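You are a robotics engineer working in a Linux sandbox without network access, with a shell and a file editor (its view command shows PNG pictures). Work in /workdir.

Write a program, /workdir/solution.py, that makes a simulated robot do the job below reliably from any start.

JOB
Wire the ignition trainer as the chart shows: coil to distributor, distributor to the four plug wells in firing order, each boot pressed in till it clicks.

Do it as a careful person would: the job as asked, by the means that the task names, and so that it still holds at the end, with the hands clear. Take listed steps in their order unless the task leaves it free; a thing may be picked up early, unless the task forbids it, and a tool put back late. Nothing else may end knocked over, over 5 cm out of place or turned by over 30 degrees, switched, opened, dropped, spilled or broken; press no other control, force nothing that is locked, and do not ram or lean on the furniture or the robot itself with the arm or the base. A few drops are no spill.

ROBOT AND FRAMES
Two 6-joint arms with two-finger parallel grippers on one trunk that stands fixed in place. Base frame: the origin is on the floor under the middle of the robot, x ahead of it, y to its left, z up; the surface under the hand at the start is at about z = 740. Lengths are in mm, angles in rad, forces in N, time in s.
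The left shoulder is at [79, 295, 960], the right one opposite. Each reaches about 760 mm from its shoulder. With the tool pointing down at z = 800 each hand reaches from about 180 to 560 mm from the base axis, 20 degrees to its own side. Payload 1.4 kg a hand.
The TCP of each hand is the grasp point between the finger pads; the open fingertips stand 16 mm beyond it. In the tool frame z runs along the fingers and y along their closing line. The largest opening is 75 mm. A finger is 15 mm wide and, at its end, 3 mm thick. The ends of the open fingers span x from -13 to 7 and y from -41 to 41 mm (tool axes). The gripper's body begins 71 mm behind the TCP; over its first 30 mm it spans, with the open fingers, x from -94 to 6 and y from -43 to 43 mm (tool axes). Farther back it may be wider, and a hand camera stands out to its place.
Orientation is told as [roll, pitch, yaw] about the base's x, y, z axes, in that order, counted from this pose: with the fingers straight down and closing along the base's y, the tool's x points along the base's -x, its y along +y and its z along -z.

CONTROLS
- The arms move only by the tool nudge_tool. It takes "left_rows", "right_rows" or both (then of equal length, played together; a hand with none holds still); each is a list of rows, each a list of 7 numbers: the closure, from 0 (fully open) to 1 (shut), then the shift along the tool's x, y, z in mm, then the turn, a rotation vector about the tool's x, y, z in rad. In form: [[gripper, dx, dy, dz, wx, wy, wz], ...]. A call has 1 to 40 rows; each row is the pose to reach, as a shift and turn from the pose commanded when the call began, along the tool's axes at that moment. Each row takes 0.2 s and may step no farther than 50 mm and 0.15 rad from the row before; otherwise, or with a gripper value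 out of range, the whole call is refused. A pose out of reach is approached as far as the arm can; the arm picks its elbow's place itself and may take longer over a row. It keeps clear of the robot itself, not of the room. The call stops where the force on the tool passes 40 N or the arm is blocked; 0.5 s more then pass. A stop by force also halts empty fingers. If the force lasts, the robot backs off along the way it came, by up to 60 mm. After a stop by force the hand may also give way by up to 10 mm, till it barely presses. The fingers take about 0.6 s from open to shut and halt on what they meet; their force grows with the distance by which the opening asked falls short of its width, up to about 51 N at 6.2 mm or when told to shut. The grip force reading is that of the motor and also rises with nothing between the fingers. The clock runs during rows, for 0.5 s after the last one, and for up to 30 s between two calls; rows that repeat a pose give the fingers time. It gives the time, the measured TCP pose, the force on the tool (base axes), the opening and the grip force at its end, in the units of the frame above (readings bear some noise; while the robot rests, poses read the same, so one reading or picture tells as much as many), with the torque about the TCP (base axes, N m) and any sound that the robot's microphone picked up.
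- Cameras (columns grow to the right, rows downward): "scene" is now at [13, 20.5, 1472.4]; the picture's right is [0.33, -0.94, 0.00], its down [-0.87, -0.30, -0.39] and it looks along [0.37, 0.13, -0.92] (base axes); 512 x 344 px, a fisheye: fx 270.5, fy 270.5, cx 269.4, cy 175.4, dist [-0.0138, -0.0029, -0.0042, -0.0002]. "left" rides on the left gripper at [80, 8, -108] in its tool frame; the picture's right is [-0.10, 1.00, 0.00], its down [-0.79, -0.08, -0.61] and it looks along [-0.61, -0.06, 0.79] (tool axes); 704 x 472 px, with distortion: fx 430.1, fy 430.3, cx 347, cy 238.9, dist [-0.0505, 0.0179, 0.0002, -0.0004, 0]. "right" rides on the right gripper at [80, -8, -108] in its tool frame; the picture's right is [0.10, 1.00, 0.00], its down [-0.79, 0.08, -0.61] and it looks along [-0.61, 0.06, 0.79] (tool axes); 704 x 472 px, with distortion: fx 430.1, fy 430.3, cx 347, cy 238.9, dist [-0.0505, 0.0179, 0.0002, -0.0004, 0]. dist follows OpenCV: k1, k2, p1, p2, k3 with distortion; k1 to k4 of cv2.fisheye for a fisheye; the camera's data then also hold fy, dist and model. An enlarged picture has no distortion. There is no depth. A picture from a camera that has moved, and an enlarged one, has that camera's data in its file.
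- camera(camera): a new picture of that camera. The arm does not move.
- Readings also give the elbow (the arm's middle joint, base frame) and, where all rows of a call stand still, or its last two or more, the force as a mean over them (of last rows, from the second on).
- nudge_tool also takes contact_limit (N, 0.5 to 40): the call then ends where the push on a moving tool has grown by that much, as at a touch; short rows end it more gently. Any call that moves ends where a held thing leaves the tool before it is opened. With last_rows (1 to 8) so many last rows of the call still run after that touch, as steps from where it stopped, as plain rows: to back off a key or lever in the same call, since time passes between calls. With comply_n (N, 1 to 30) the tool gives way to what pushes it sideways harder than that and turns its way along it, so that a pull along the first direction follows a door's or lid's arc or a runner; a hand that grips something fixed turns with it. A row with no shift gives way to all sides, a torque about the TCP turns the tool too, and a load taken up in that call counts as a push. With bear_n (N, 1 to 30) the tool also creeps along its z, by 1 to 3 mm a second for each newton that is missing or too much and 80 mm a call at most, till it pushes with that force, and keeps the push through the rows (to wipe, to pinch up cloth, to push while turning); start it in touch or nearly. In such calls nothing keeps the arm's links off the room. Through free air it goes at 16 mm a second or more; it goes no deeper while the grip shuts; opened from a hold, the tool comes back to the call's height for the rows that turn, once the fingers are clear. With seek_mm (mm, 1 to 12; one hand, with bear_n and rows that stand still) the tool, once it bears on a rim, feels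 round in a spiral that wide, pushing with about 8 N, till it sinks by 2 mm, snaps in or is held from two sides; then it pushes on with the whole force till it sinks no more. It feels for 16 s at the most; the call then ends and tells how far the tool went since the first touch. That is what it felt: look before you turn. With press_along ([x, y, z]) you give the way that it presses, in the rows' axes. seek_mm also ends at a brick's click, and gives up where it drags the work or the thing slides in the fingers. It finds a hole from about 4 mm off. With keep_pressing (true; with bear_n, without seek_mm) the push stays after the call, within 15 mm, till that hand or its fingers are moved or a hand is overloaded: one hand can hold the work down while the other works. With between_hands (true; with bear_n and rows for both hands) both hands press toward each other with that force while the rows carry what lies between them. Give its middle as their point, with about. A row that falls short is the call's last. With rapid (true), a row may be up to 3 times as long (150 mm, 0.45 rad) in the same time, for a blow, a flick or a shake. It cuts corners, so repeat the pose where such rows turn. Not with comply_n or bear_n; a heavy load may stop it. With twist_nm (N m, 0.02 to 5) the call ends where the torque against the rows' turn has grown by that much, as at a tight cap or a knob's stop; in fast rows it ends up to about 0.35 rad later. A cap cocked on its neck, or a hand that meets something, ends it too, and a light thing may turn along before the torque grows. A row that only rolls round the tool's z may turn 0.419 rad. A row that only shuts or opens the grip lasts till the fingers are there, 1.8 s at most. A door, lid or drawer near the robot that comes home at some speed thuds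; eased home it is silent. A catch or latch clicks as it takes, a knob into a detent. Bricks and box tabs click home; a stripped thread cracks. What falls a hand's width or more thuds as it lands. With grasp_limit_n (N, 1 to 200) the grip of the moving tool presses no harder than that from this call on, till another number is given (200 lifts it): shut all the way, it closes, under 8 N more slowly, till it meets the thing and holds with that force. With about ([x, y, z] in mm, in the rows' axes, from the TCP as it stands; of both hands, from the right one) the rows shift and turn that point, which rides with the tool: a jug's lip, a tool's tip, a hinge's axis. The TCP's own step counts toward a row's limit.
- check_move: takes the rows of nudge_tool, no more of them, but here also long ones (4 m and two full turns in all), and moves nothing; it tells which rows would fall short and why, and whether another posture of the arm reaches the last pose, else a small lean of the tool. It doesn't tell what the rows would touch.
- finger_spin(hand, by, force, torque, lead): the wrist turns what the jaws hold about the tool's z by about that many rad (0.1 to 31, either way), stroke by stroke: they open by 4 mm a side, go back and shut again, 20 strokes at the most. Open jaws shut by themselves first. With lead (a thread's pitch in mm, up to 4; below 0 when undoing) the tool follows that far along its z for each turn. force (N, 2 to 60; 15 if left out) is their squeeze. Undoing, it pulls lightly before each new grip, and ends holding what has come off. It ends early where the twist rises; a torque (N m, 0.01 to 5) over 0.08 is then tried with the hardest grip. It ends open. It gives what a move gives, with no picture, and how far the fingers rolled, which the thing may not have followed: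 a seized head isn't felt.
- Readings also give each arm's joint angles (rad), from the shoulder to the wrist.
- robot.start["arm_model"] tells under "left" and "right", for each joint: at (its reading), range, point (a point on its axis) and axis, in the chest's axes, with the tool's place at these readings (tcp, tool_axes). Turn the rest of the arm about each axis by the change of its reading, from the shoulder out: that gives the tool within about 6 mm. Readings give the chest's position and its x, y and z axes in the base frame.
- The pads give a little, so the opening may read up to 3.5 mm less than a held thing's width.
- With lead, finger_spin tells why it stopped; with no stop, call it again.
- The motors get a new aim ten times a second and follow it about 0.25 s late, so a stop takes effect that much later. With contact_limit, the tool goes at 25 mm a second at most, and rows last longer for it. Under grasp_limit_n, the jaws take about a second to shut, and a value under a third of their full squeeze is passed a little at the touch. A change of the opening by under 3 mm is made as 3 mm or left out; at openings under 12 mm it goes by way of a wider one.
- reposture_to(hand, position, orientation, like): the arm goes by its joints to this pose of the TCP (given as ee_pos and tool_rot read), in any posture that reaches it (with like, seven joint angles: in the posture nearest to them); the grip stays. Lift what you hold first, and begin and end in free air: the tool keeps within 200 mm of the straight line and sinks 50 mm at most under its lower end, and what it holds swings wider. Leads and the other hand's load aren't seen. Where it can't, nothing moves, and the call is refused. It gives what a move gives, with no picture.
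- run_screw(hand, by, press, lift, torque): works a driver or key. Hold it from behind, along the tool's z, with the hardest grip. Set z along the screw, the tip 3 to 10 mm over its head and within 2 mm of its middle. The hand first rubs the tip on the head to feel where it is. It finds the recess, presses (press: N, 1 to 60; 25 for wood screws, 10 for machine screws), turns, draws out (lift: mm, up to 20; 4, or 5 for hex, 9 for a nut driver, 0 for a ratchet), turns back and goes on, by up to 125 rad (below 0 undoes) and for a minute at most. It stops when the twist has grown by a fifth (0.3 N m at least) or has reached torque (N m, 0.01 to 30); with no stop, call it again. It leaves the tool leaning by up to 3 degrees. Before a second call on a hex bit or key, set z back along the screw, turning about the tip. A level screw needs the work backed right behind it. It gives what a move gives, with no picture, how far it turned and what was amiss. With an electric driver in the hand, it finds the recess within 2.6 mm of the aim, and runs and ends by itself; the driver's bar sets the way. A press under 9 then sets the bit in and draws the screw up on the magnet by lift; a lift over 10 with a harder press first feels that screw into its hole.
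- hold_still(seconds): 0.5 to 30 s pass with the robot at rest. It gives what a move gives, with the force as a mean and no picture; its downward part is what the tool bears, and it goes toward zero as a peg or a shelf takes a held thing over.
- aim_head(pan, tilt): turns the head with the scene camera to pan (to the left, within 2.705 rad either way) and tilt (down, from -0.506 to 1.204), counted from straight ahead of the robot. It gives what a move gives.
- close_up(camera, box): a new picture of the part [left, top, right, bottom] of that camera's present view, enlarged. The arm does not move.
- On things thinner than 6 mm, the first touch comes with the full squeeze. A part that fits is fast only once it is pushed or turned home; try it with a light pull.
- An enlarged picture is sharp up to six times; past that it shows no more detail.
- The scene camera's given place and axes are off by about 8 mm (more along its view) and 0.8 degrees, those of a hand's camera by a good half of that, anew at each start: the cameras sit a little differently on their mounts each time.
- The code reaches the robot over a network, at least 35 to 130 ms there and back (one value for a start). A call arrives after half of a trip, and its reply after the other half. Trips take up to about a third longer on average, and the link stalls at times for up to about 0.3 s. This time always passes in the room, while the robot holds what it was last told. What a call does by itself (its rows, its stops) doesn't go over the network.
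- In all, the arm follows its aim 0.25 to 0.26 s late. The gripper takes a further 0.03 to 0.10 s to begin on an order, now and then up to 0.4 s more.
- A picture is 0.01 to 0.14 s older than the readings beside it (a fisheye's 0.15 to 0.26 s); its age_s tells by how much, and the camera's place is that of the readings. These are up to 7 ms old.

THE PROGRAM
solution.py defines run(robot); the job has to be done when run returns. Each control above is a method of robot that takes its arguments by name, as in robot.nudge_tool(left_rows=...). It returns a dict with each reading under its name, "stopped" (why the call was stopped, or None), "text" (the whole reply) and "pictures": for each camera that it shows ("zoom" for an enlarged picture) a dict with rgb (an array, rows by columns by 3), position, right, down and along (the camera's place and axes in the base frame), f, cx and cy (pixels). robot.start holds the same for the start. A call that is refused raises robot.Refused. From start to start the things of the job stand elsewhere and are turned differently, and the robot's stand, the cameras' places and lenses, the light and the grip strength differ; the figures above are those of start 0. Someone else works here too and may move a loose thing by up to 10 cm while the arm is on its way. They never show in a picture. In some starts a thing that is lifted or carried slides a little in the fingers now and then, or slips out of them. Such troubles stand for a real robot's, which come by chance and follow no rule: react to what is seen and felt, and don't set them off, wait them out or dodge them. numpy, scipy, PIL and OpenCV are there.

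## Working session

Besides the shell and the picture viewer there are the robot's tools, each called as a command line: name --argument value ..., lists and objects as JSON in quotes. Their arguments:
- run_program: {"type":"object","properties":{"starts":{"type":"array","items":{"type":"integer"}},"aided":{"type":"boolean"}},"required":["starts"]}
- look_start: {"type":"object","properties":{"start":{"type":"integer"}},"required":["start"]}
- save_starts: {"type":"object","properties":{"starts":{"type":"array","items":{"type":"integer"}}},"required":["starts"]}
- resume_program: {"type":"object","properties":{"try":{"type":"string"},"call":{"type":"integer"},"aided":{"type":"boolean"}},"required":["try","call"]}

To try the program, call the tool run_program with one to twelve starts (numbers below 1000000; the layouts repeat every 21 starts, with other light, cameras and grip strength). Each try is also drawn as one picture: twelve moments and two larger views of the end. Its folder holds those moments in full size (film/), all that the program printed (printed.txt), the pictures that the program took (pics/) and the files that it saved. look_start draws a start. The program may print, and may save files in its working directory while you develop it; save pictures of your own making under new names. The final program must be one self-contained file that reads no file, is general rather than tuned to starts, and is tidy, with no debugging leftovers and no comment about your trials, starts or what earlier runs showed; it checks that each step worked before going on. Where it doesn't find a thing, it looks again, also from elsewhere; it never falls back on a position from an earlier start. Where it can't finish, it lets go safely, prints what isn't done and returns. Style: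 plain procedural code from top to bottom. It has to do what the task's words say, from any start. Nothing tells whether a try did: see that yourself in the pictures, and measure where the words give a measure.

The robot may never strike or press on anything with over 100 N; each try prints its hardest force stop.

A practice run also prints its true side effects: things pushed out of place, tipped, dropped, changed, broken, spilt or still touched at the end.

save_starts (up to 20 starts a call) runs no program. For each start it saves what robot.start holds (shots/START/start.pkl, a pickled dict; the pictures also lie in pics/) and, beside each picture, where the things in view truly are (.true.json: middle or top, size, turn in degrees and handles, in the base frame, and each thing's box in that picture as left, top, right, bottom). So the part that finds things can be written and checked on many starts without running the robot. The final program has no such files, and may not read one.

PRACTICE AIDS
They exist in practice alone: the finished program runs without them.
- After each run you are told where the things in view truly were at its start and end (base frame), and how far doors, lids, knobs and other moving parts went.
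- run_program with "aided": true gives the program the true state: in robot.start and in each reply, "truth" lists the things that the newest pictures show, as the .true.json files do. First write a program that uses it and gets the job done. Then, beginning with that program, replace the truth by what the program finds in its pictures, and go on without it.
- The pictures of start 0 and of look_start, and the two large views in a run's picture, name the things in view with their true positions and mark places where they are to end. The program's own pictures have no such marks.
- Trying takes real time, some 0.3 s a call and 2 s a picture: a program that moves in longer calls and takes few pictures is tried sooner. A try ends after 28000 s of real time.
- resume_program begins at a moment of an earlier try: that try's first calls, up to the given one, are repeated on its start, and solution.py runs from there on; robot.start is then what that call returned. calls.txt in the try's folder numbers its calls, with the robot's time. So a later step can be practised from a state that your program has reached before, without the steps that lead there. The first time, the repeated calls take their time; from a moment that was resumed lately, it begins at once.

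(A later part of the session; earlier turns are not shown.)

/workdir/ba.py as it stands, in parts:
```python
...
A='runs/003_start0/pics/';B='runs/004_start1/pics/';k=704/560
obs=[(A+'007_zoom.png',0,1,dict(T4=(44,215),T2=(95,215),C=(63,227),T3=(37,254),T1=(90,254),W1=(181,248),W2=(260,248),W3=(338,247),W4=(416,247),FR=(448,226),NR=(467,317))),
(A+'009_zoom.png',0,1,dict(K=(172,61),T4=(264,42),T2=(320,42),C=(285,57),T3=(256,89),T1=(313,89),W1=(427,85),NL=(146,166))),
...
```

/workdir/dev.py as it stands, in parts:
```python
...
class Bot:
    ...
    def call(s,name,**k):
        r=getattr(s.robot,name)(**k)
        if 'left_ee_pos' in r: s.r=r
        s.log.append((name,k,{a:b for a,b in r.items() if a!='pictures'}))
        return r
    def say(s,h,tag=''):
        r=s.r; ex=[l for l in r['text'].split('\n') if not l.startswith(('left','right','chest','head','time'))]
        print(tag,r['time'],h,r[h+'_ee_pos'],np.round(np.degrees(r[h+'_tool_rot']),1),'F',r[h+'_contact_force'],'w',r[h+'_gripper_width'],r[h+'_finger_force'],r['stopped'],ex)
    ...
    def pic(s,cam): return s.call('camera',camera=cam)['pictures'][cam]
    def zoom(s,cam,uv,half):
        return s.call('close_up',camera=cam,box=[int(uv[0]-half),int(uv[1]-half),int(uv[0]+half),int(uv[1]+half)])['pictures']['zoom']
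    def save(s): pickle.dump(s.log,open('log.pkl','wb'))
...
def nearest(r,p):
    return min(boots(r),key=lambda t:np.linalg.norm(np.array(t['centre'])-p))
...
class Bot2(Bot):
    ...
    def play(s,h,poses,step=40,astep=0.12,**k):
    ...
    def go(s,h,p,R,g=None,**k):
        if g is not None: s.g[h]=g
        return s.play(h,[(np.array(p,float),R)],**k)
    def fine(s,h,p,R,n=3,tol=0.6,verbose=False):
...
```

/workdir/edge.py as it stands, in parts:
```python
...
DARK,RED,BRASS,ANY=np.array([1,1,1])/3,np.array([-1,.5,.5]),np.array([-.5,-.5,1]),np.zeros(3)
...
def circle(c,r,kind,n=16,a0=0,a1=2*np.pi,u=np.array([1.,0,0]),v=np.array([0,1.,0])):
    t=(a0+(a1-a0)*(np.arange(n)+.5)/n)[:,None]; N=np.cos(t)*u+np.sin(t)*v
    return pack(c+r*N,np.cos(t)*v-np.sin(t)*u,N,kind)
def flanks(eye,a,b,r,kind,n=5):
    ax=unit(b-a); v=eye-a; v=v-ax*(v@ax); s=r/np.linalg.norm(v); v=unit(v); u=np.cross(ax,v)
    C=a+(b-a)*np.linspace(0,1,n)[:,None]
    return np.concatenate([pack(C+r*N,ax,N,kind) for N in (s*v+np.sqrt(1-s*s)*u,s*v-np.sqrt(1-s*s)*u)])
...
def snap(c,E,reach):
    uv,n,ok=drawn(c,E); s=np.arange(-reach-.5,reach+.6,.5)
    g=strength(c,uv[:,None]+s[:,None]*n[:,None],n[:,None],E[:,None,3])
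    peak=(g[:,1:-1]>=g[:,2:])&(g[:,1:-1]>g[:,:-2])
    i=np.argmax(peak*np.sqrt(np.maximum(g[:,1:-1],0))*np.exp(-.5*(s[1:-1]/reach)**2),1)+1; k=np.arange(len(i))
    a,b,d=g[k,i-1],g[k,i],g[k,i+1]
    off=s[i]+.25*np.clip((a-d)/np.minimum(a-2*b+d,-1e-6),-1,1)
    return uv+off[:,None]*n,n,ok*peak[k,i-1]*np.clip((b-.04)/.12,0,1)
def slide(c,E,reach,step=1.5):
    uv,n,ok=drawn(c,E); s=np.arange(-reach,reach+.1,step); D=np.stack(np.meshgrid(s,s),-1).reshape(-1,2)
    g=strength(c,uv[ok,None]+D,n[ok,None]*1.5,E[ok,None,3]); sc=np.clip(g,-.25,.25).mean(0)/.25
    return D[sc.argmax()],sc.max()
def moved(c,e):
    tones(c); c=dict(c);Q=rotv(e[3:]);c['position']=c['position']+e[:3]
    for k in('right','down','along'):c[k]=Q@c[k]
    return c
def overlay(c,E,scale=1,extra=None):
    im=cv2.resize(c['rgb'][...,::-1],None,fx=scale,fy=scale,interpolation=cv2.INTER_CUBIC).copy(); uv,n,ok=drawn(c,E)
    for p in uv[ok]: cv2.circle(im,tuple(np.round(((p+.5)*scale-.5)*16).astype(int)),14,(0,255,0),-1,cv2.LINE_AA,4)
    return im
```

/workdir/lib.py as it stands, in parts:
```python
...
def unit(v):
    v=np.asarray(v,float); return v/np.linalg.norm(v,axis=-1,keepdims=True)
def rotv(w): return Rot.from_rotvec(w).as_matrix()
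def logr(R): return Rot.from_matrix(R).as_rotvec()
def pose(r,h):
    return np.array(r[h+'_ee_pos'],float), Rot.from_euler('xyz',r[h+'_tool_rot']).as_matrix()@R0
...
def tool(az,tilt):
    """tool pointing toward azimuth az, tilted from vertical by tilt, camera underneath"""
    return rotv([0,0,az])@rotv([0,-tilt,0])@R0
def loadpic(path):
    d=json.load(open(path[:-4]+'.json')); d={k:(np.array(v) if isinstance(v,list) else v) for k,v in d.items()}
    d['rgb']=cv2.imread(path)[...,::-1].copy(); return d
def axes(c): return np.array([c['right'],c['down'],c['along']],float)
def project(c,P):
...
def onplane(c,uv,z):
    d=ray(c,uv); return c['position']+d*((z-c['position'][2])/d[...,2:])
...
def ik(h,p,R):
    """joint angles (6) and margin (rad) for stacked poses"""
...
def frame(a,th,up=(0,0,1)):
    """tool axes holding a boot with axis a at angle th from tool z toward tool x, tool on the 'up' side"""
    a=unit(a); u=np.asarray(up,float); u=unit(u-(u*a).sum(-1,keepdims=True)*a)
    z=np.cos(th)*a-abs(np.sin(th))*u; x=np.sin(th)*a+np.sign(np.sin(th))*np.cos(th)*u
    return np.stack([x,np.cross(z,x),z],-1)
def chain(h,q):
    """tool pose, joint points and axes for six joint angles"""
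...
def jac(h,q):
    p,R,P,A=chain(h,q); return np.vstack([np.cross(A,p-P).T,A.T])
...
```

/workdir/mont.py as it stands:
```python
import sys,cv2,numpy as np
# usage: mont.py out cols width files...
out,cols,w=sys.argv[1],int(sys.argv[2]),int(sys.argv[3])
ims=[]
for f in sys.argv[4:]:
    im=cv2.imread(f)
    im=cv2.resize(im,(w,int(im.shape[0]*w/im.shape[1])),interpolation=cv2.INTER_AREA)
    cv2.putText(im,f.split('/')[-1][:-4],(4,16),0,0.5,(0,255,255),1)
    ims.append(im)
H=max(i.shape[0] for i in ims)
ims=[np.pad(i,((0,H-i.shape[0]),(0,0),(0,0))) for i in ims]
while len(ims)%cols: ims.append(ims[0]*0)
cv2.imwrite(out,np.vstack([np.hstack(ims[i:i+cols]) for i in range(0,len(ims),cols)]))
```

View /workdir/v/m.png

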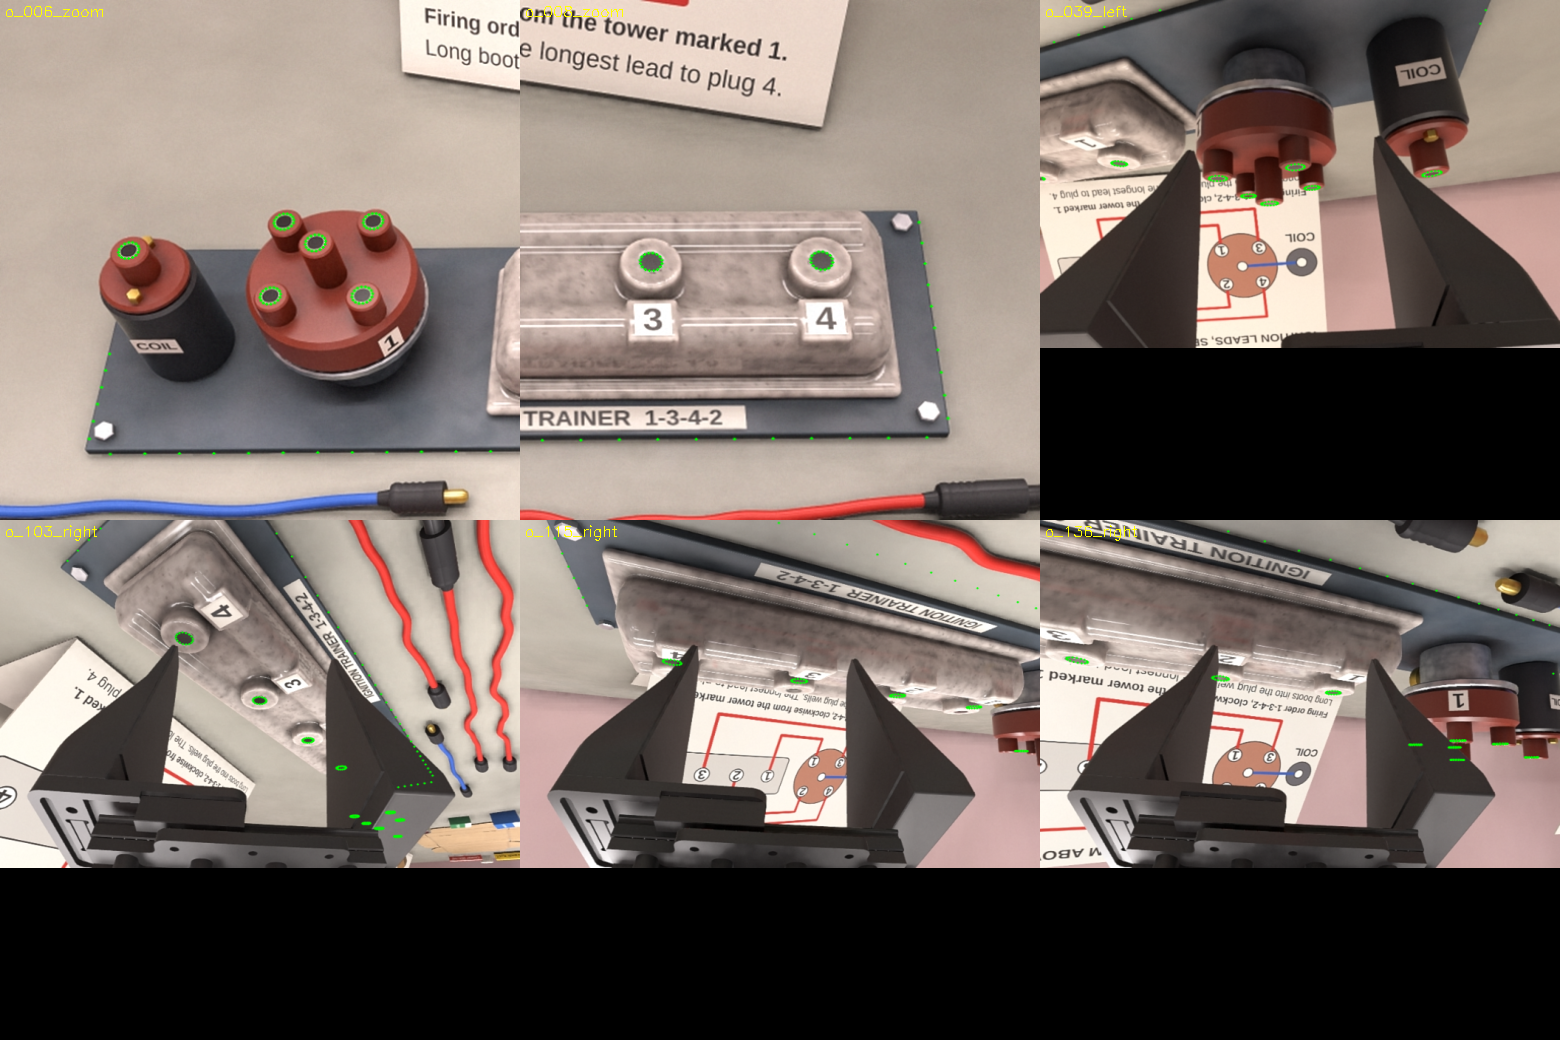

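```bash
cd /workdir; cat > am.py <<'E'
from edge import *
from scipy.optimize import least_squares
names,e,S=pickle.load(open('ba2.pkl','rb'))
L=pickle.load(open('runs/008_start1/log.pkl','rb'))
def load(h,q):
    p,R,P,A=chain(h,q); C=[(P[1]+P[2])/2,(P[2]+P[3])/2,(P[3]+P[4])/2,P[4],p+R@[-44,0,-100]]; m=[1.5,1.,.4,.4,.6]
    return np.array([sum(A[j]@np.cross(C[k]-P[j],[0,0,-.00981*m[k]]) for k in range(5) if k>=j-1) for j in range(6)])
for h,bad in (('left',[]),('right',['109','115','136'])):
    D=[]
    for nm,ee in zip(names,e):
        if h in nm and nm[:3] not in bad:
            c=loadpic('runs/008_start1/pics/'+nm+'.png'); r=L[int(nm[:3])-2][2]; assert L[int(nm[:3])-2][0]=='camera'
            D.append((ik(h,*pose(r,h))[0],c,moved(c,ee)))
    for label,s_sag,s_back in (('offsets',1e-6,1e-6),('sag',1,1e-6),('sag+play',1,1)):
        sig=np.r_[[.03]*6,[12]*3,[4]*3,[.008]*3,np.array([.003,.003,.01,.01])*s_sag,np.array([.01,.01])*s_back]
        def err(x):
            out=[]
            for q,c,t in D:
                tau=load(h,q); d=x[:6]+np.r_[0,x[15:19]*tau[1:5],0]+np.r_[0,0,0,x[19:21]*np.tanh(tau[3:5]/.1),0]
                p,R=chain(h,q)[:2]; p2,R2=chain(h,q+d)[:2]; p2=p2+x[6:9]
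                pos=p2+R2@(R.T@(c['position']-p)+x[9:12]); A=R2@rotv(x[12:15])@R.T@axes(c).T
                w=logr(A@axes(t)); out.append(np.r_[pos-t['position']+np.cross(w,t['along']*230),w*57.3])
            return np.array(out)
        r=least_squares(lambda x:np.r_[(err(x)/[1,1,1,.3,.3,.3]).ravel(),x/sig],np.zeros(21),x_scale=sig)
        print(h,label,np.round(err(r.x).std(0),2),'off',np.round(r.x[:6]*57.3,1),'base',np.round(r.x[6:9],1),'mount',np.round(r.x[9:12],1),np.round(r.x[15:]*1000,1))
E
python3 am.py
```

```text
Traceback (most recent call last):
  File "/workdir/am.py", line 12, in <module>
    c=loadpic('runs/008_start1/pics/'+nm+'.png'); r=L[int(nm[:3])-2][2]; assert L[int(nm[:3])-2][0]=='camera'
                                                                                ^^^^^^^^^^^^^^^^^^^^^^^^^^^^^
AssertionError
```

```bash
cd /workdir; python3 - <<'E'
import re
s=open('am.py').read()
s=s.replace("r=L[int(nm[:3])-2][2]; assert L[int(nm[:3])-2][0]=='camera'","r=min((l[2] for l in L if l[0]=='camera'),key=lambda r:np.linalg.norm(pose(r,h)[0]+pose(r,h)[1]@[80,8*SIDE[h],-108]-c['position']) if h+'_ee_pos' in r else 1e9)")
open('am.py','w').write(s)
E
python3 am.py; python3 -c "
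import pickle
L=pickle.load(open('runs/008_start1/log.pkl','rb'))
print([ (l[0],list(l[2].keys())[:5]) for l in L[3:6]])"
```

```text
[('camera', ['stopped', 'text', 'taken']), ('close_up', ['stopped', 'text', '5.15 times; it has an f, cx and cy of its own']), ('close_up', ['stopped', 'text', '5.83 times; it has an f, cx and cy of its own'])]Traceback (most recent call last):
  File "/workdir/am.py", line 13, in <module>
    D.append((ik(h,*pose(r,h))[0],c,moved(c,ee)))
                    ~~~~^^^^^
  File "/workdir/lib.py", line 9, in pose
    return np.array(r[h+'_ee_pos'],float), Rot.from_euler('xyz',r[h+'_tool_rot']).as_matrix()@R0
                    ~^^^^^^^^^^^^^
KeyError: 'left_ee_pos'
```

```bash
cd /workdir; sed -i "s/(l\[2\] for l in L if l\[0\]=='camera')/(l[2] for l in L if l[0]=='nudge_tool')/" am.py; python3 am.py
```

```text
left offsets [0.34 0.88 0.69 0.2  0.26 0.04] off [ 0.6 -0.9  1.5 -1.2  1.8  1.6] base [-4.6 -1.7 -0.3] mount [-7.5  4.1 10.2] [ 0.  0. -0. -0. -0. -0.]
left sag [0.26 0.52 0.39 0.17 0.31 0.04] off [ 0.6 -2.4  1.2 -0.7  1.8  1.6] base [-2.5 -2.2 -5.1] mount [-7.4  4.1  8.7] [ 2.   1.3  4.4 -1.5 -0.  -0. ]
left sag+play [0.28 0.52 0.41 0.17 0.3  0.03] off [ 0.6 -2.4  1.2 -0.7  1.7  1.6] base [-2.4 -2.  -4.9] mount [-7.4  4.1  8.6] [ 2.   1.4  4.8 -0.7 -1.5 -0.8]
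right offsets [0.76 1.39 0.5  0.23 0.45 0.3 ] off [-0.1  0.5  0.5 -1.7  0.5  1.7] base [-12.9  -0.7   5.6] mount [  4.1  -0.4 -10.2] [ 0.  0. -0. -0. -0. -0.]
right sag [0.85 1.17 0.1  0.22 0.4  0.28] off [ 0.2 -1.7  1.  -1.5  0.7  1.9] base [-9.3 -0.1  1.2] mount [  4.1  -0.8 -10.9] [ 2.   1.1 -2.1  0.2 -0.  -0. ]
right sag+play [0.86 1.18 0.1  0.21 0.39 0.28] off [ 0.2 -1.7  1.  -1.4  0.7  1.9] base [-9.3 -0.2  1.6] mount [  4.1  -0.8 -11.1] [ 2.   1.2 -1.3  0.5 -4.9 -0.5]
```

```bash
cd /workdir; cat >> edge.py <<'E'
BOOT={'short':(13,4,43),'long':(20,5.5,64)}
def boot_edges(kind,tip,a,eye,held=False):
    """outline of a boot whose tip is at tip and which points along a"""
    nose,r,length=BOOT[kind]; tone=BRASS if kind=='short' else DARK
    v=eye-tip; v=unit(v-a*(v@a)); u=np.cross(a,v)
    front=1 if (eye-tip)@a<0 else -1
    E=[flanks(eye,tip-3.5*a,tip-(nose-1.5)*a,r,tone,6),circle(tip,r-1.6,tone,3,.25*np.pi,.75*np.pi,u,front*v)]
    E[-1][:,2]=a
    sh=tip-nose*a; front=1 if (eye-sh)@a<0 else -1
    rim=np.concatenate([circle(sh,9 if not held else 7.5,DARK,2,t0,t0+.6,u,front*v) for t0 in(.1,np.pi-.7)]); rim[:,2]=a
    E.append(rim)
    if not held:
        E.append(flanks(eye,tip-(nose+1)*a,tip-(length-3)*a,8.9,DARK,8))
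        back=tip-length*a; front=1 if (eye-back)@a>0 else -1
        rim=np.concatenate([circle(back,7.5,DARK,1,t0,t0+.5,u,front*v) for t0 in(.1,np.pi-.6)]); rim[:,2]=-a
        E+=[rim,flanks(eye,back-2*a,back-5*a,4.5,DARK,2)]
    return np.concatenate(E)
E
cat > sc.py <<'E'
from edge import *
from scipy.optimize import least_squares
B='runs/008_start1/pics/'
names,e,S=pickle.load(open('ba2.pkl','rb'))
pics=[moved(loadpic(B+n+'_zoom.png'),e[0]) for n in('009','010','011')]
T=json.load(open('shots/1/pics/000_scene.true.json'))['things']; out=[]; crops=[]
for i,t in enumerate(T):
  if 'lead' in t['name']:
    for b in T[i+1:i+3]:
      c0=np.array(b['centre']); en=min(t['corners'],key=lambda e:np.linalg.norm(c0-e)); a=unit(c0-en); kind=b['name'].split()[0]; L=BOOT[kind][2]
      c=min(pics,key=lambda c:np.linalg.norm(project(c,c0)-256))
      def ed(x):
          a=np.array([np.cos(x[2]),np.sin(x[2]),0]); return boot_edges(kind,np.r_[x[:2],749]+a*L/2,a,c['position'])
      x=np.r_[c0[:2],np.arctan2(a[1],a[0])]; D,sc=slide(c,ed(x),25); x[:2]=onplane(c,project(c,c0)+D,749)[:2]
      for reach in(4,3,2,2):
          m=snap(c,ed(x),reach); x=least_squares(lambda x:((project(c,ed(x)[:,0])-m[0])*m[1]).sum(1)*m[2]/.5,x,loss='cauchy').x
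      out.append(np.r_[c0[:2],x[:2]]); print(kind,c0,np.round(x[:2]-c0[:2],1),round(sc,2))
      u,v=(project(c,c0)*4).astype(int); crops.append(np.pad(overlay(c,ed(x),4),((200,200),(200,200),(0,0)))[v+120:v+280,u+40:u+360])
out=np.array(out); A=np.c_[out[:,2:],np.ones(len(out))]; M=np.linalg.lstsq(A,out[:,:2],rcond=None)[0]; print(np.round(M,4),np.round((A@M-out[:,:2]).std(0),2))
print('origin',np.array([488,221.5,1])@M,'coil',np.array([488,221.5+103.1,1])@M)
cv2.imwrite('v/m.png',np.vstack([np.hstack(crops[:5]),np.hstack(crops[5:])]))
E
python3 sc.py
```

```text
short [382. 466. 749.] [-5.1 -4. ] 0.88
short [389. 171. 749.] [-4.9 -0.2] 0.95
short [368.  89. 749.] [-5.3 -0.9] 0.97
long [ 384. -257.  749.] [-5.8  3.1] 0.99
short [346. 330. 749.] [-4.7 -2.4] 0.93
long [ 337. -105.  749.] [-5.8  1.5] 1.0
short [308. 353. 749.] [-4.4 -2.9] 0.93
long [ 308. -203.  749.] [-5.1  2.7] 1.0
short [273. 498. 749.] [-3.6 -3.9] 0.8
long [ 248. -157.  749.] [-4.2  2.2] 1.0
[[ 1.0100e+00  2.0000e-04]
 [-1.5000e-03  1.0096e+00]
 [ 1.7655e+00 -6.9000e-01]] [0.27 0.35]
origin [494.34283062 223.03026204] coil [494.19176746 327.11952884]
```

View /workdir/v/m.png

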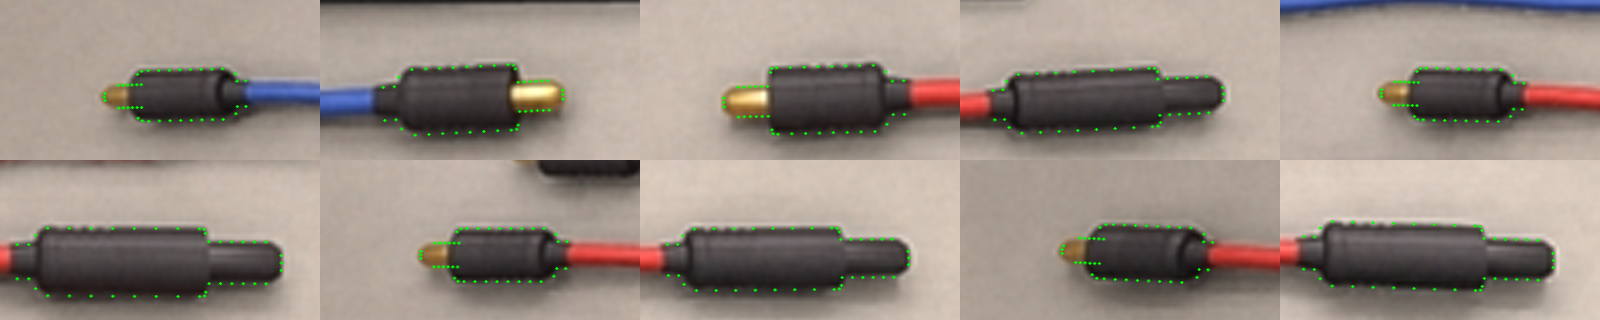

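```bash
cd /workdir
cat >> dev.py <<'E'
STIFF=np.array([80,80,80,10,10,10.])
def pushed(h,p,R,F,tip=np.zeros(3)):
    q=ik(h,p,R)[0]; J=jac(h,q); tau=(J[:3].T@F+J[3:].T@np.cross(tip,F))/1000
    return chain(h,q+tau/STIFF)[:2]
E
cat > solution.py <<'E'
import sys; sys.path.insert(0,'/workdir')
from dev import *
def run(robot):
    sys.stdout=open('log.txt','w')
    b=Bot2(robot); h='left'
    b.go('right',[200,-520,1000],tool(-0.3,0))
    b.call('aim_head',pan=0,tilt=1.1)
    a=np.array([0,1.,0]); R=frame(a,np.radians(60)); p=np.array([381,455,753.])
    b.go(h,p+[0,0,100],R,g=0.5); b.go(h,p+[0,0,15],R); b.fine(h,p+[0,0,15],R); b.fine(h,p,R,n=1); b.say(h); b.pic(h)
    b.go(h,*b.cmd[h],g=1); b.say(h,'grip');b.go(h,p+[0,0,80],R); b.pic(h); b.say(h)
    R=tool(-0.5,np.radians(58)); S=np.array([494.2,327.1,844]); p=S+[-6,0,62]
    b.go(h,[420,370,910],R); b.go(h,p,R); b.fine(h,p,R)
    def true(tag):
        b.pic(h); t=nearest(b.r,pose(b.r,h)[0]); c=np.array(t['centre'])
        print(tag,b.r['time'],'boot',c-S-[0,0,21.5],'tilt',t['tilt'],'tcp',np.round(pose(b.r,h)[0]-p,1),'dq',np.round(1000*(b.q(h)-ik(h,p,R)[0])).astype(int),'F',b.r['left_contact_force'],b.r['left_gripper_width'],[l for l in b.r['text'].split('\n') if 'ound' in l or 'click' in l]); return c
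    c=true('high'); b.zoom(h,(347,100),100)
    for gap in (16,6,6):
        p=pose(b.r,h)[0]+S+[0,0,21.5+gap]-c; b.fine(h,p,R); c=true('hover'); b.zoom(h,(347,110),100)
    sc=b.pic('scene'); b.zoom('scene',project(sc,S),42)
    p0=pose(b.r,h)[0]+S+[0,0,21.5]-c
    for off in ([5,0],[0,-4],[3.5,0],[-2.5,0]):
        p=p0+[*off,4]; b.fine(h,p,R); true(f'off {off}')
        p=p0+[*off,-3]; b.play(h,[pushed(h,p,R,np.array([0,0,-f])) for f in (2,4,5,5)]); b.say(h); true('  down')
        b.fine(h,p0+[*off,10],R,n=1)
    p=p0+[0,0,4]; b.fine(h,p,R); true('centre')
    for dz,f in ((-3,4),(-8,5),(-13,6),(-13,12),(-13,18),(-13,24),(-13,0)):
        p=p0+[0,0,dz]; b.play(h,[pushed(h,p,R,np.array([0,0,-f]))]*3); b.say(h); true(f'  push {f}')
    b.play(h,[pushed(h,p,R,np.array([0,0,5.]))]*3); b.say(h); true('pull')
    b.go(h,p,R,g=0.62); b.go(h,p-R[:,2]*70,R); b.pic(h); print(nearest(b.r,p))
    b.save(); sys.stdout.flush()
E
```

```text
(no output)
```

run_program --starts '[1]' --aided true

```text
start 1: the program ran to its end; ended at 84 s after 87 calls; force stops 0; side effects: none; picture: runs/009_start1/film.png
truly, at the start (base frame, mm): blue coil lead middle [386.0, 318.0, 745.0]; short boot middle [382.0, 466.0, 749.0], turned 2.0 degrees; short boot middle [389.0, 171.0, 749.0], turned -179.0 degrees; shortest red lead middle [375.0, -79.0, 745.0]; short boot middle [368.0, 89.0, 749.0], turned 4.0 degrees; long boot middle [384.0, -257.0, 749.0], turned -177.0 degrees; short red lead middle [342.0, 118.0, 745.0]; short boot middle [346.0, 330.0, 749.0], turned 5.0 degrees; long boot middle [337.0, -105.0, 749.0], turned 152.0 degrees; long red lead middle [308.0, 80.0, 744.0]; short boot middle [308.0, 353.0, 749.0], turned 2.0 degrees;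 long boot middle [308.0, -203.0, 749.0], turned 180.0 degrees; longest red lead middle [261.0, 176.0, 744.0]; short boot middle [273.0, 498.0, 749.0], turned 98.0 degrees; long boot middle [248.0, -157.0, 749.0], turned -2.0 degrees
truly, at the end (base frame, mm): blue coil lead middle [540.0, 247.0, 813.0]; short boot middle [474.0, 371.0, 858.0], turned -138.0 degrees; short boot middle [604.0, 130.0, 752.0], turned 48.0 degrees; shortest red lead middle [375.0, -79.0, 745.0]; short boot middle [368.0, 89.0, 749.0], turned 4.0 degrees; long boot middle [384.0, -257.0, 749.0], turned -177.0 degrees; short red lead middle [342.0, 118.0, 745.0]; short boot middle [346.0, 330.0, 749.0], turned 5.0 degrees; long boot middle [337.0, -105.0, 749.0], turned 152.0 degrees; long red lead middle [308.0, 80.0, 744.0]; short boot middle [308.0, 353.0, 749.0], turned 2.0 degrees; long boot middle [308.0, -203.0, 749.0], turned 180.0 degrees; longest red lead middle [261.0, 176.0, 744.0]; short boot middle [273.0, 498.0, 749.0], turned 98.0 degrees; long boot middle [248.0, -157.0, 749.0], turned -2.0 degrees; oil seal carton middle [425.0, 732.0, 749.0], turned -95.0 degrees
```

```bash
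cd /workdir; R=$(ls -d runs/* | tail -1); grep -v 'None \[\]$' $R/log.txt | cut -c1-200
```

```text
high 25.4 boot [-0.2 -5.1 26.5] tilt 2 tcp [-0.1 -0.4 -0.4] dq [ 1  1  0  2 -1 -4] F [1.1, 0.7, 0.4] 10.1 []
hover 29.6 boot [-1.2 -0.1 15.5] tilt 2 tcp [-0.6 -0.8 -0.7] dq [ 0  1  0  2 -6 -7] F [1.6, 1.4, -0.2] 16.4 []
hover 33.8 boot [ 0.8 -1.1  6.5] tilt 2 tcp [ 0.   0.6 -0.2] dq [-2  1  1 -4 -1  0] F [-1.2, -0.4, 0.2] 16.4 []
hover 38.1 boot [-0.2  0.9  4.5] tilt 2 tcp [ 0.3  0.3 -0.5] dq [-1  2 -1 -1  0  1] F [1.5, 0.6, -1.3] 16.4 []
off [5, 0] 42.4 boot [ 4.8 -1.1  3.5] tilt 2 tcp [-0.2 -0.4 -1. ] dq [1 2 0 1 0 0] F [-2.0, -0.1, -0.8] 16.4 []
  down 43.8 boot [ 1.8 -0.1 -5.5] tilt 3 tcp [-3.6  0.9 -3.9] dq [ 0  0  0 22 10 -4] F [-1.7, -0.9, 3.1] 16.4 []
off [0, -4] 49.5 boot [-0.2 -5.1  4.5] tilt 2 tcp [-0.5 -0.3 -0.3] dq [ 0  0 -2  6  0  1] F [-2.6, -2.1, -2.1] 16.4 []
  down 50.9 boot [-3.2 -4.1 -2.5] tilt 3 tcp [-3.   0.1 -0.9] dq [ 2 -6 -7 35 11 -1] F [-0.5, 0.0, 7.3] 16.4 []
off [3.5, 0] 56.6 boot [ 3.8 -0.1  4.5] tilt 2 tcp [ 0.1  0.3 -0.1] dq [ 0  0  0  0  1 -1] F [-0.4, -0.7, 0.3] 16.4 []
  down 58.1 boot [ 1.8 -0.1 -3.5] tilt 3 tcp [-2.5  0.4 -2.4] dq [ 2 -2  2 14 12  0] F [1.3, -0.3, 4.5] 16.4 []
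off [-2.5, 0] 63.8 boot [-2.2  0.9  4.5] tilt 2 tcp [ 0.3 -0.   0.1] dq [ 1  0 -2  2  2  3] F [-0.4, 0.7, -1.9] 16.4 []
  down 65.2 boot [-6.2  0.9 -1.5] tilt 3 tcp [-3.6  0.6 -0.8] dq [-1 -7 -2 29  6  0] F [-3.0, 0.4, 6.8] 16.4 []
centre 70.9 boot [-0.2 -0.1  4.5] tilt 2 tcp [ 0.1 -0.6  0. ] dq [ 2 -1  3 -5  1 -2] F [-0.3, 1.0, 0.3] 16.4 []
  push 4 72.1 boot [-4.2 -0.1 -2.5] tilt 3 tcp [-4.  -0.2 -0.6] dq [  1 -10  -1  32   9   0] F [-1.2, 0.3, 7.0] 16.4 []
  push 5 73.3 boot [-4.2 -0.1 -2.5] tilt 3 tcp [-4.  -0.   3.9] dq [ -2 -22  -1  35   2   6] F [-2.4, 1.6, 10.2] 16.4 []
  push 6 74.5 boot [-3.2 -0.1 -2.5] tilt 2 tcp [-4.   0.4  7.9] dq [ -7 -32   0  36  -7  10] F [-6.4, 1.0, 13.4] 16.4 []
  push 12 76.0 boot [-3.2 -0.1 -2.5] tilt 2 tcp [-4.3  0.9  6.6] dq [ -9 -28   0  35 -10  11] F [-6.8, 0.6, 18.2] 16.4 []
  push 18 77.4 boot [-3.2 -0.1 -2.5] tilt 2 tcp [-6.5  0.8  0.6] dq [ -9 -16   2  38  -5  13] F [-5.2, 0.2, 20.9] 16.4 []
  push 24 78.8 boot [-3.2 -0.1 -2.5] tilt 2 tcp [-9.   0.4 -2.7] dq [-10 -13   8  41  -6  12] F [-5.1, -0.4, 25.8] 16.4 []
  push 0 80.8 boot [-2.2 -0.1 -2.5] tilt 2 tcp [-1.8 -0.5  9.4] dq [ -6 -29   4  14 -17   8] F [-7.4, -0.5, 4.6] 16.4 []
pull 82.0 boot [13.8  2.9 12.5] tilt 3 tcp [12.8  1.9 24.3] dq [ -4 -31 -10 -50 -22   4] F [-2.4, -0.8, 0.6] 16.4 []
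{'name': 'short boot', 'centre': [474.0, 371.0, 858.0], 'size': [18.0, 18.0, 43.0], 'yaw': -138.0, 'tilt': 104, 'foot_top_z': [840.0, 875.0]}
```

```bash
cd /workdir; grep -n . runs/009_start1/calls.txt | sed -n '28,42p' | tr '\n' ';'; cat > solution.py <<'E'
import sys; sys.path.insert(0,'/workdir')
from dev import *
def run(robot):
    sys.stdout=open('log.txt','w')
    b=Bot2(robot); h='left'; b.g[h]=1
    R=tool(-0.5,np.radians(58)); S=np.array([494.2,327.1,842]); p=pose(b.r,h)[0]
    def true(tag):
        b.pic(h); t=nearest(b.r,pose(b.r,h)[0]); c=np.array(t['centre'])
        print(tag,b.r['time'],'boot',np.round(c-S-[0,0,21.5],1),'tilt',t['tilt'],'tcp',np.round(pose(b.r,h)[0]-p,1),'dq',np.round(1000*(b.q(h)-ik(h,p,R)[0])).astype(int),'F',b.r['left_contact_force'],b.r['left_gripper_width'],[l for l in b.r['text'].split('\n') if not l.startswith(('left','right','chest','head','time'))]); return c
    b.fine(h,p,R);c=true('high')
    p0=pose(b.r,h)[0]+S+[0,0,21.5]-c
    def down(p0,z0,z1,F=0):
        q0=ik(h,p0+[0,0,z0],R)[0];q1=ik(h,p0+[0,0,z1],R)[0]; L=b.lead[h]; d=q1-q0
        add=np.where(d>0.001,L[1],np.where(d<-0.001,L[0],L.mean(0)))
        b.play(h,[chain(h,q0+d*t+add)[:2] for t in np.linspace(0,1,5)])
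    for off in ([3,0],[0,-3],[0,3],[-2,0],[0,-2],[2,0],[0,0]):
        p=p0+[*off,4]; b.fine(h,p,R); true(f'off {off}')
        p=p0+[*off,-9]; down(p0+[*off,0],4,-9); true('  down')
        if off!=[0,0]: b.fine(h,p0+[*off,10],R,n=1)
    for dz,f in ((-13,3),(-13,7),(-13,12),(-13,18),(-13,24),(-13,0)):
        p=p0+[0,0,dz]; b.play(h,[pushed(h,p,R,np.array([0,0,-f]))]*3); true(f'  push {f}')
    b.play(h,[pushed(h,p,R,np.array([0,0,5.]))]*3); true('pull')
    b.go(h,p,R); b.go(h,p,R,g=0.62); b.go(h,p-R[:,2]*70,R); b.pic(h); print(nearest(b.r,p))
    b.save(); sys.stdout.flush()
E
```

```text
28:28 33.9 s camera;29:29 34.0 s close_up;30:30 35.3 s nudge_tool;31:31 36.7 s nudge_tool;32:32 38.1 s nudge_tool;33:33 38.1 s camera;34:34 38.2 s close_up;35:35 38.2 s camera;36:36 38.3 s close_up;37:37 39.6 s nudge_tool;38:38 41.0 s nudge_tool;39:39 42.4 s nudge_tool;40:40 42.4 s camera;41:41 43.8 s nudge_tool;42:42 43.8 s camera;
```

resume_program --try "runs/009_start1" --call 30 --aided true

```text
start 1: the program ran to its end; ended at 96 s after 67 calls; force stops 0; side effects: none; picture: runs/010_start1/film.png
truly, at the start (base frame, mm): blue coil lead middle [386.0, 318.0, 745.0]; short boot middle [382.0, 466.0, 749.0], turned 2.0 degrees; short boot middle [389.0, 171.0, 749.0], turned -179.0 degrees; shortest red lead middle [375.0, -79.0, 745.0]; short boot middle [368.0, 89.0, 749.0], turned 4.0 degrees; long boot middle [384.0, -257.0, 749.0], turned -177.0 degrees; short red lead middle [342.0, 118.0, 745.0]; short boot middle [346.0, 330.0, 749.0], turned 5.0 degrees; long boot middle [337.0, -105.0, 749.0], turned 152.0 degrees; long red lead middle [308.0, 80.0, 744.0]; short boot middle [308.0, 353.0, 749.0], turned 2.0 degrees;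 long boot middle [308.0, -203.0, 749.0], turned 180.0 degrees; longest red lead middle [261.0, 176.0, 744.0]; short boot middle [273.0, 498.0, 749.0], turned 98.0 degrees; long boot middle [248.0, -157.0, 749.0], turned -2.0 degrees
truly, at the end (base frame, mm): blue coil lead middle [562.0, 269.0, 923.0]; short boot middle [495.0, 327.0, 851.0], turned -36.0 degrees; short boot middle [659.0, 180.0, 884.0], turned -56.0 degrees; shortest red lead middle [375.0, -79.0, 745.0]; short boot middle [368.0, 89.0, 749.0], turned 4.0 degrees; long boot middle [384.0, -257.0, 749.0], turned -177.0 degrees; short red lead middle [342.0, 118.0, 745.0]; short boot middle [346.0, 330.0, 749.0], turned 5.0 degrees; long boot middle [337.0, -105.0, 749.0], turned 152.0 degrees; long red lead middle [308.0, 80.0, 744.0]; short boot middle [308.0, 353.0, 749.0], turned 2.0 degrees; long boot middle [308.0, -203.0, 749.0], turned 180.0 degrees; longest red lead middle [261.0, 176.0, 744.0]; short boot middle [273.0, 498.0, 749.0], turned 98.0 degrees; long boot middle [248.0, -157.0, 749.0], turned -2.0 degrees; oil seal carton middle [425.0, 732.0, 749.0], turned -95.0 degrees
```

```bash
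cd /workdir; R=$(ls -d runs/* | tail -1); cat $R/log.txt | cut -c1-200
```

```text
high 39.4 boot [-0.2  1.9  8.5] tilt 2 tcp [0.2 0.8 0.1] dq [-1  0 -2  3  3  2] F [0.0, -0.3, 0.2] 16.4 []
off [3, 0] 43.6 boot [ 3.8 -1.1  3.5] tilt 2 tcp [ 0.4  0.1 -0.5] dq [-1  3  0 -4 -2  2] F [-4.0, -2.3, 0.0] 16.4 []
  down 45.2 boot [ 4.8 -0.1 -0.5] tilt 1 tcp [ 1.7 -0.7  7.9] dq [ -1 -16  -5   5 -10   3] F [-2.6, -0.8, 5.1] 16.4 []
off [0, -3] 50.7 boot [ 0.8 -3.1  3.5] tilt 2 tcp [ 0.5  0.7 -0.1] dq [-1  2 -3  1  0 -3] F [3.4, -0.2, -1.8] 16.4 []
  down 52.3 boot [ 0.8 -3.1 -0.5] tilt 1 tcp [ 0.5 -0.9  7.9] dq [ -4 -19   0   4 -18  -2] F [-0.8, 1.5, 4.5] 16.4 []
off [0, 3] 57.8 boot [-2.2  1.9  1.5] tilt 3 tcp [-2.2 -1.1 -2.3] dq [1 0 7 0 0 1] F [0.7, -0.5, -1.8] 16.4 []
  down 59.4 boot [ 1.8  2.9 -0.5] tilt 2 tcp [1.6 0.  8. ] dq [  0 -19   0  -1  -4   3] F [-3.3, -0.3, 6.6] 16.4 []
off [-2, 0] 65.0 boot [-0.2 -0.1  5.5] tilt 2 tcp [1.3 0.3 1.2] dq [-1  1 -4  0 -3  0] F [1.4, 0.2, -0.5] 16.4 []
  down 66.6 boot [-0.2 -0.1 -0.5] tilt 2 tcp [ 0.8 -0.6  7.4] dq [  0 -18  -6  15  -5   0] F [-1.3, 0.1, 4.1] 16.4 []
off [0, -2] 69.4 boot [-0.2 -2.1  3.5] tilt 3 tcp [-0.5  0.1 -0.1] dq [-1  0  0  3 -3 -4] F [-0.5, -0.4, -0.8] 16.4 []
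  down 71.0 boot [ 1.8 -0.1 -3.5] tilt 2 tcp [1.1 0.6 4.7] dq [ -1 -11  -4   8  -1  -4] F [-3.4, 0.2, 5.5] 16.4 []
off [2, 0] 75.1 boot [ 1.8 -0.1  3.5] tilt 3 tcp [-0.3  0.   0. ] dq [ 0 -1  1  0  1  1] F [-2.5, -1.8, -2.4] 16.4 []
  down 76.8 boot [ 2.8 -0.1 -1.5] tilt 2 tcp [ 0.6 -0.4  6.3] dq [  0 -16  -1   5  -5   2] F [-4.4, 0.4, 5.6] 16.4 []
off [0, 0] 82.2 boot [-1.2 -0.1  3.5] tilt 3 tcp [-1.1  0.  -0.4] dq [-1 -2  5 -2 -1  0] F [-2.2, -1.3, 0.0] 16.4 []
  down 83.9 boot [ 1.8 -0.1 -2.5] tilt 2 tcp [ 1.  -0.8  5.4] dq [  1 -13  -2   5  -3   0] F [-1.7, -0.5, 4.6] 16.4 []
  push 3 85.1 boot [ 1.8 -0.1 -3.5] tilt 2 tcp [ 0.6 -0.1  7.7] dq [  0 -21  -6  19  -3  -1] F [-1.9, -0.3, 6.7] 16.4 []
  push 7 86.3 boot [ 1.8 -0.1 -6.5] tilt 2 tcp [0.2 0.1 3.6] dq [  0 -10  -5  15   1  -1] F [0.2, -0.1, 7.4] 16.4 []
  push 12 87.5 boot [ 1.8 -0.1 -8.5] tilt 2 tcp [-1.1  1.5  1. ] dq [-2 -6 -4 19  5 -1] F [-0.9, 0.3, 11.3] 16.4 []
  push 18 89.0 boot [  0.8  -0.1 -12.5] tilt 2 tcp [-2.5  1.2 -5.4] dq [-2  9  2  7  6 -2] F [1.2, 0.8, 14.9] 16.4 ['heard: snap']
STOP 90.9 left [489.4, 332.1, 862.9] [  0.6 -58.7 -29.7] F [-1.8, 0.9, 4.3] w 16.4 58.3 stopped in row 4 (left hand): the arm was blocked; the commanded pose is now the measured one ['stops so far: 1'
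  push 24 90.9 boot [  0.8  -0.1 -12.5] tilt 2 tcp [ 0.6 -0.5 -0.9] dq [ -2   6   7 -22 -12  -6] F [-1.8, 0.9, 4.3] 16.4 ['stops so far: 1', 'stopped in row 4 (left hand): the arm was blocked; the com
  push 0 92.1 boot [  0.8  -0.1 -12.5] tilt 2 tcp [ 0.9 -0.4 -0.6] dq [-1  6  0 -9 -7 -4] F [-1.7, -0.2, 1.1] 16.4 ['stops so far: 1']
pull 93.3 boot [  0.8  -0.1 -12.5] tilt 2 tcp [ 1.4 -1.1  0.9] dq [  1   2   0 -10  -7  -3] F [-2.2, 0.1, -4.0] 16.4 ['stops so far: 1']
{'name': 'short boot', 'centre': [495.0, 327.0, 851.0], 'size': [18.0, 18.0, 43.0], 'yaw': -36.0, 'tilt': 2, 'foot_top_z': [829.0, 873.0]}
```

```bash
cd /workdir
P=runs/009_start1/pics; python3 mont.py v/m.png 3 520 $(ls $P/*zoom.png | sed -n '1p;2p;5p') 
```

```text
(no output)
```

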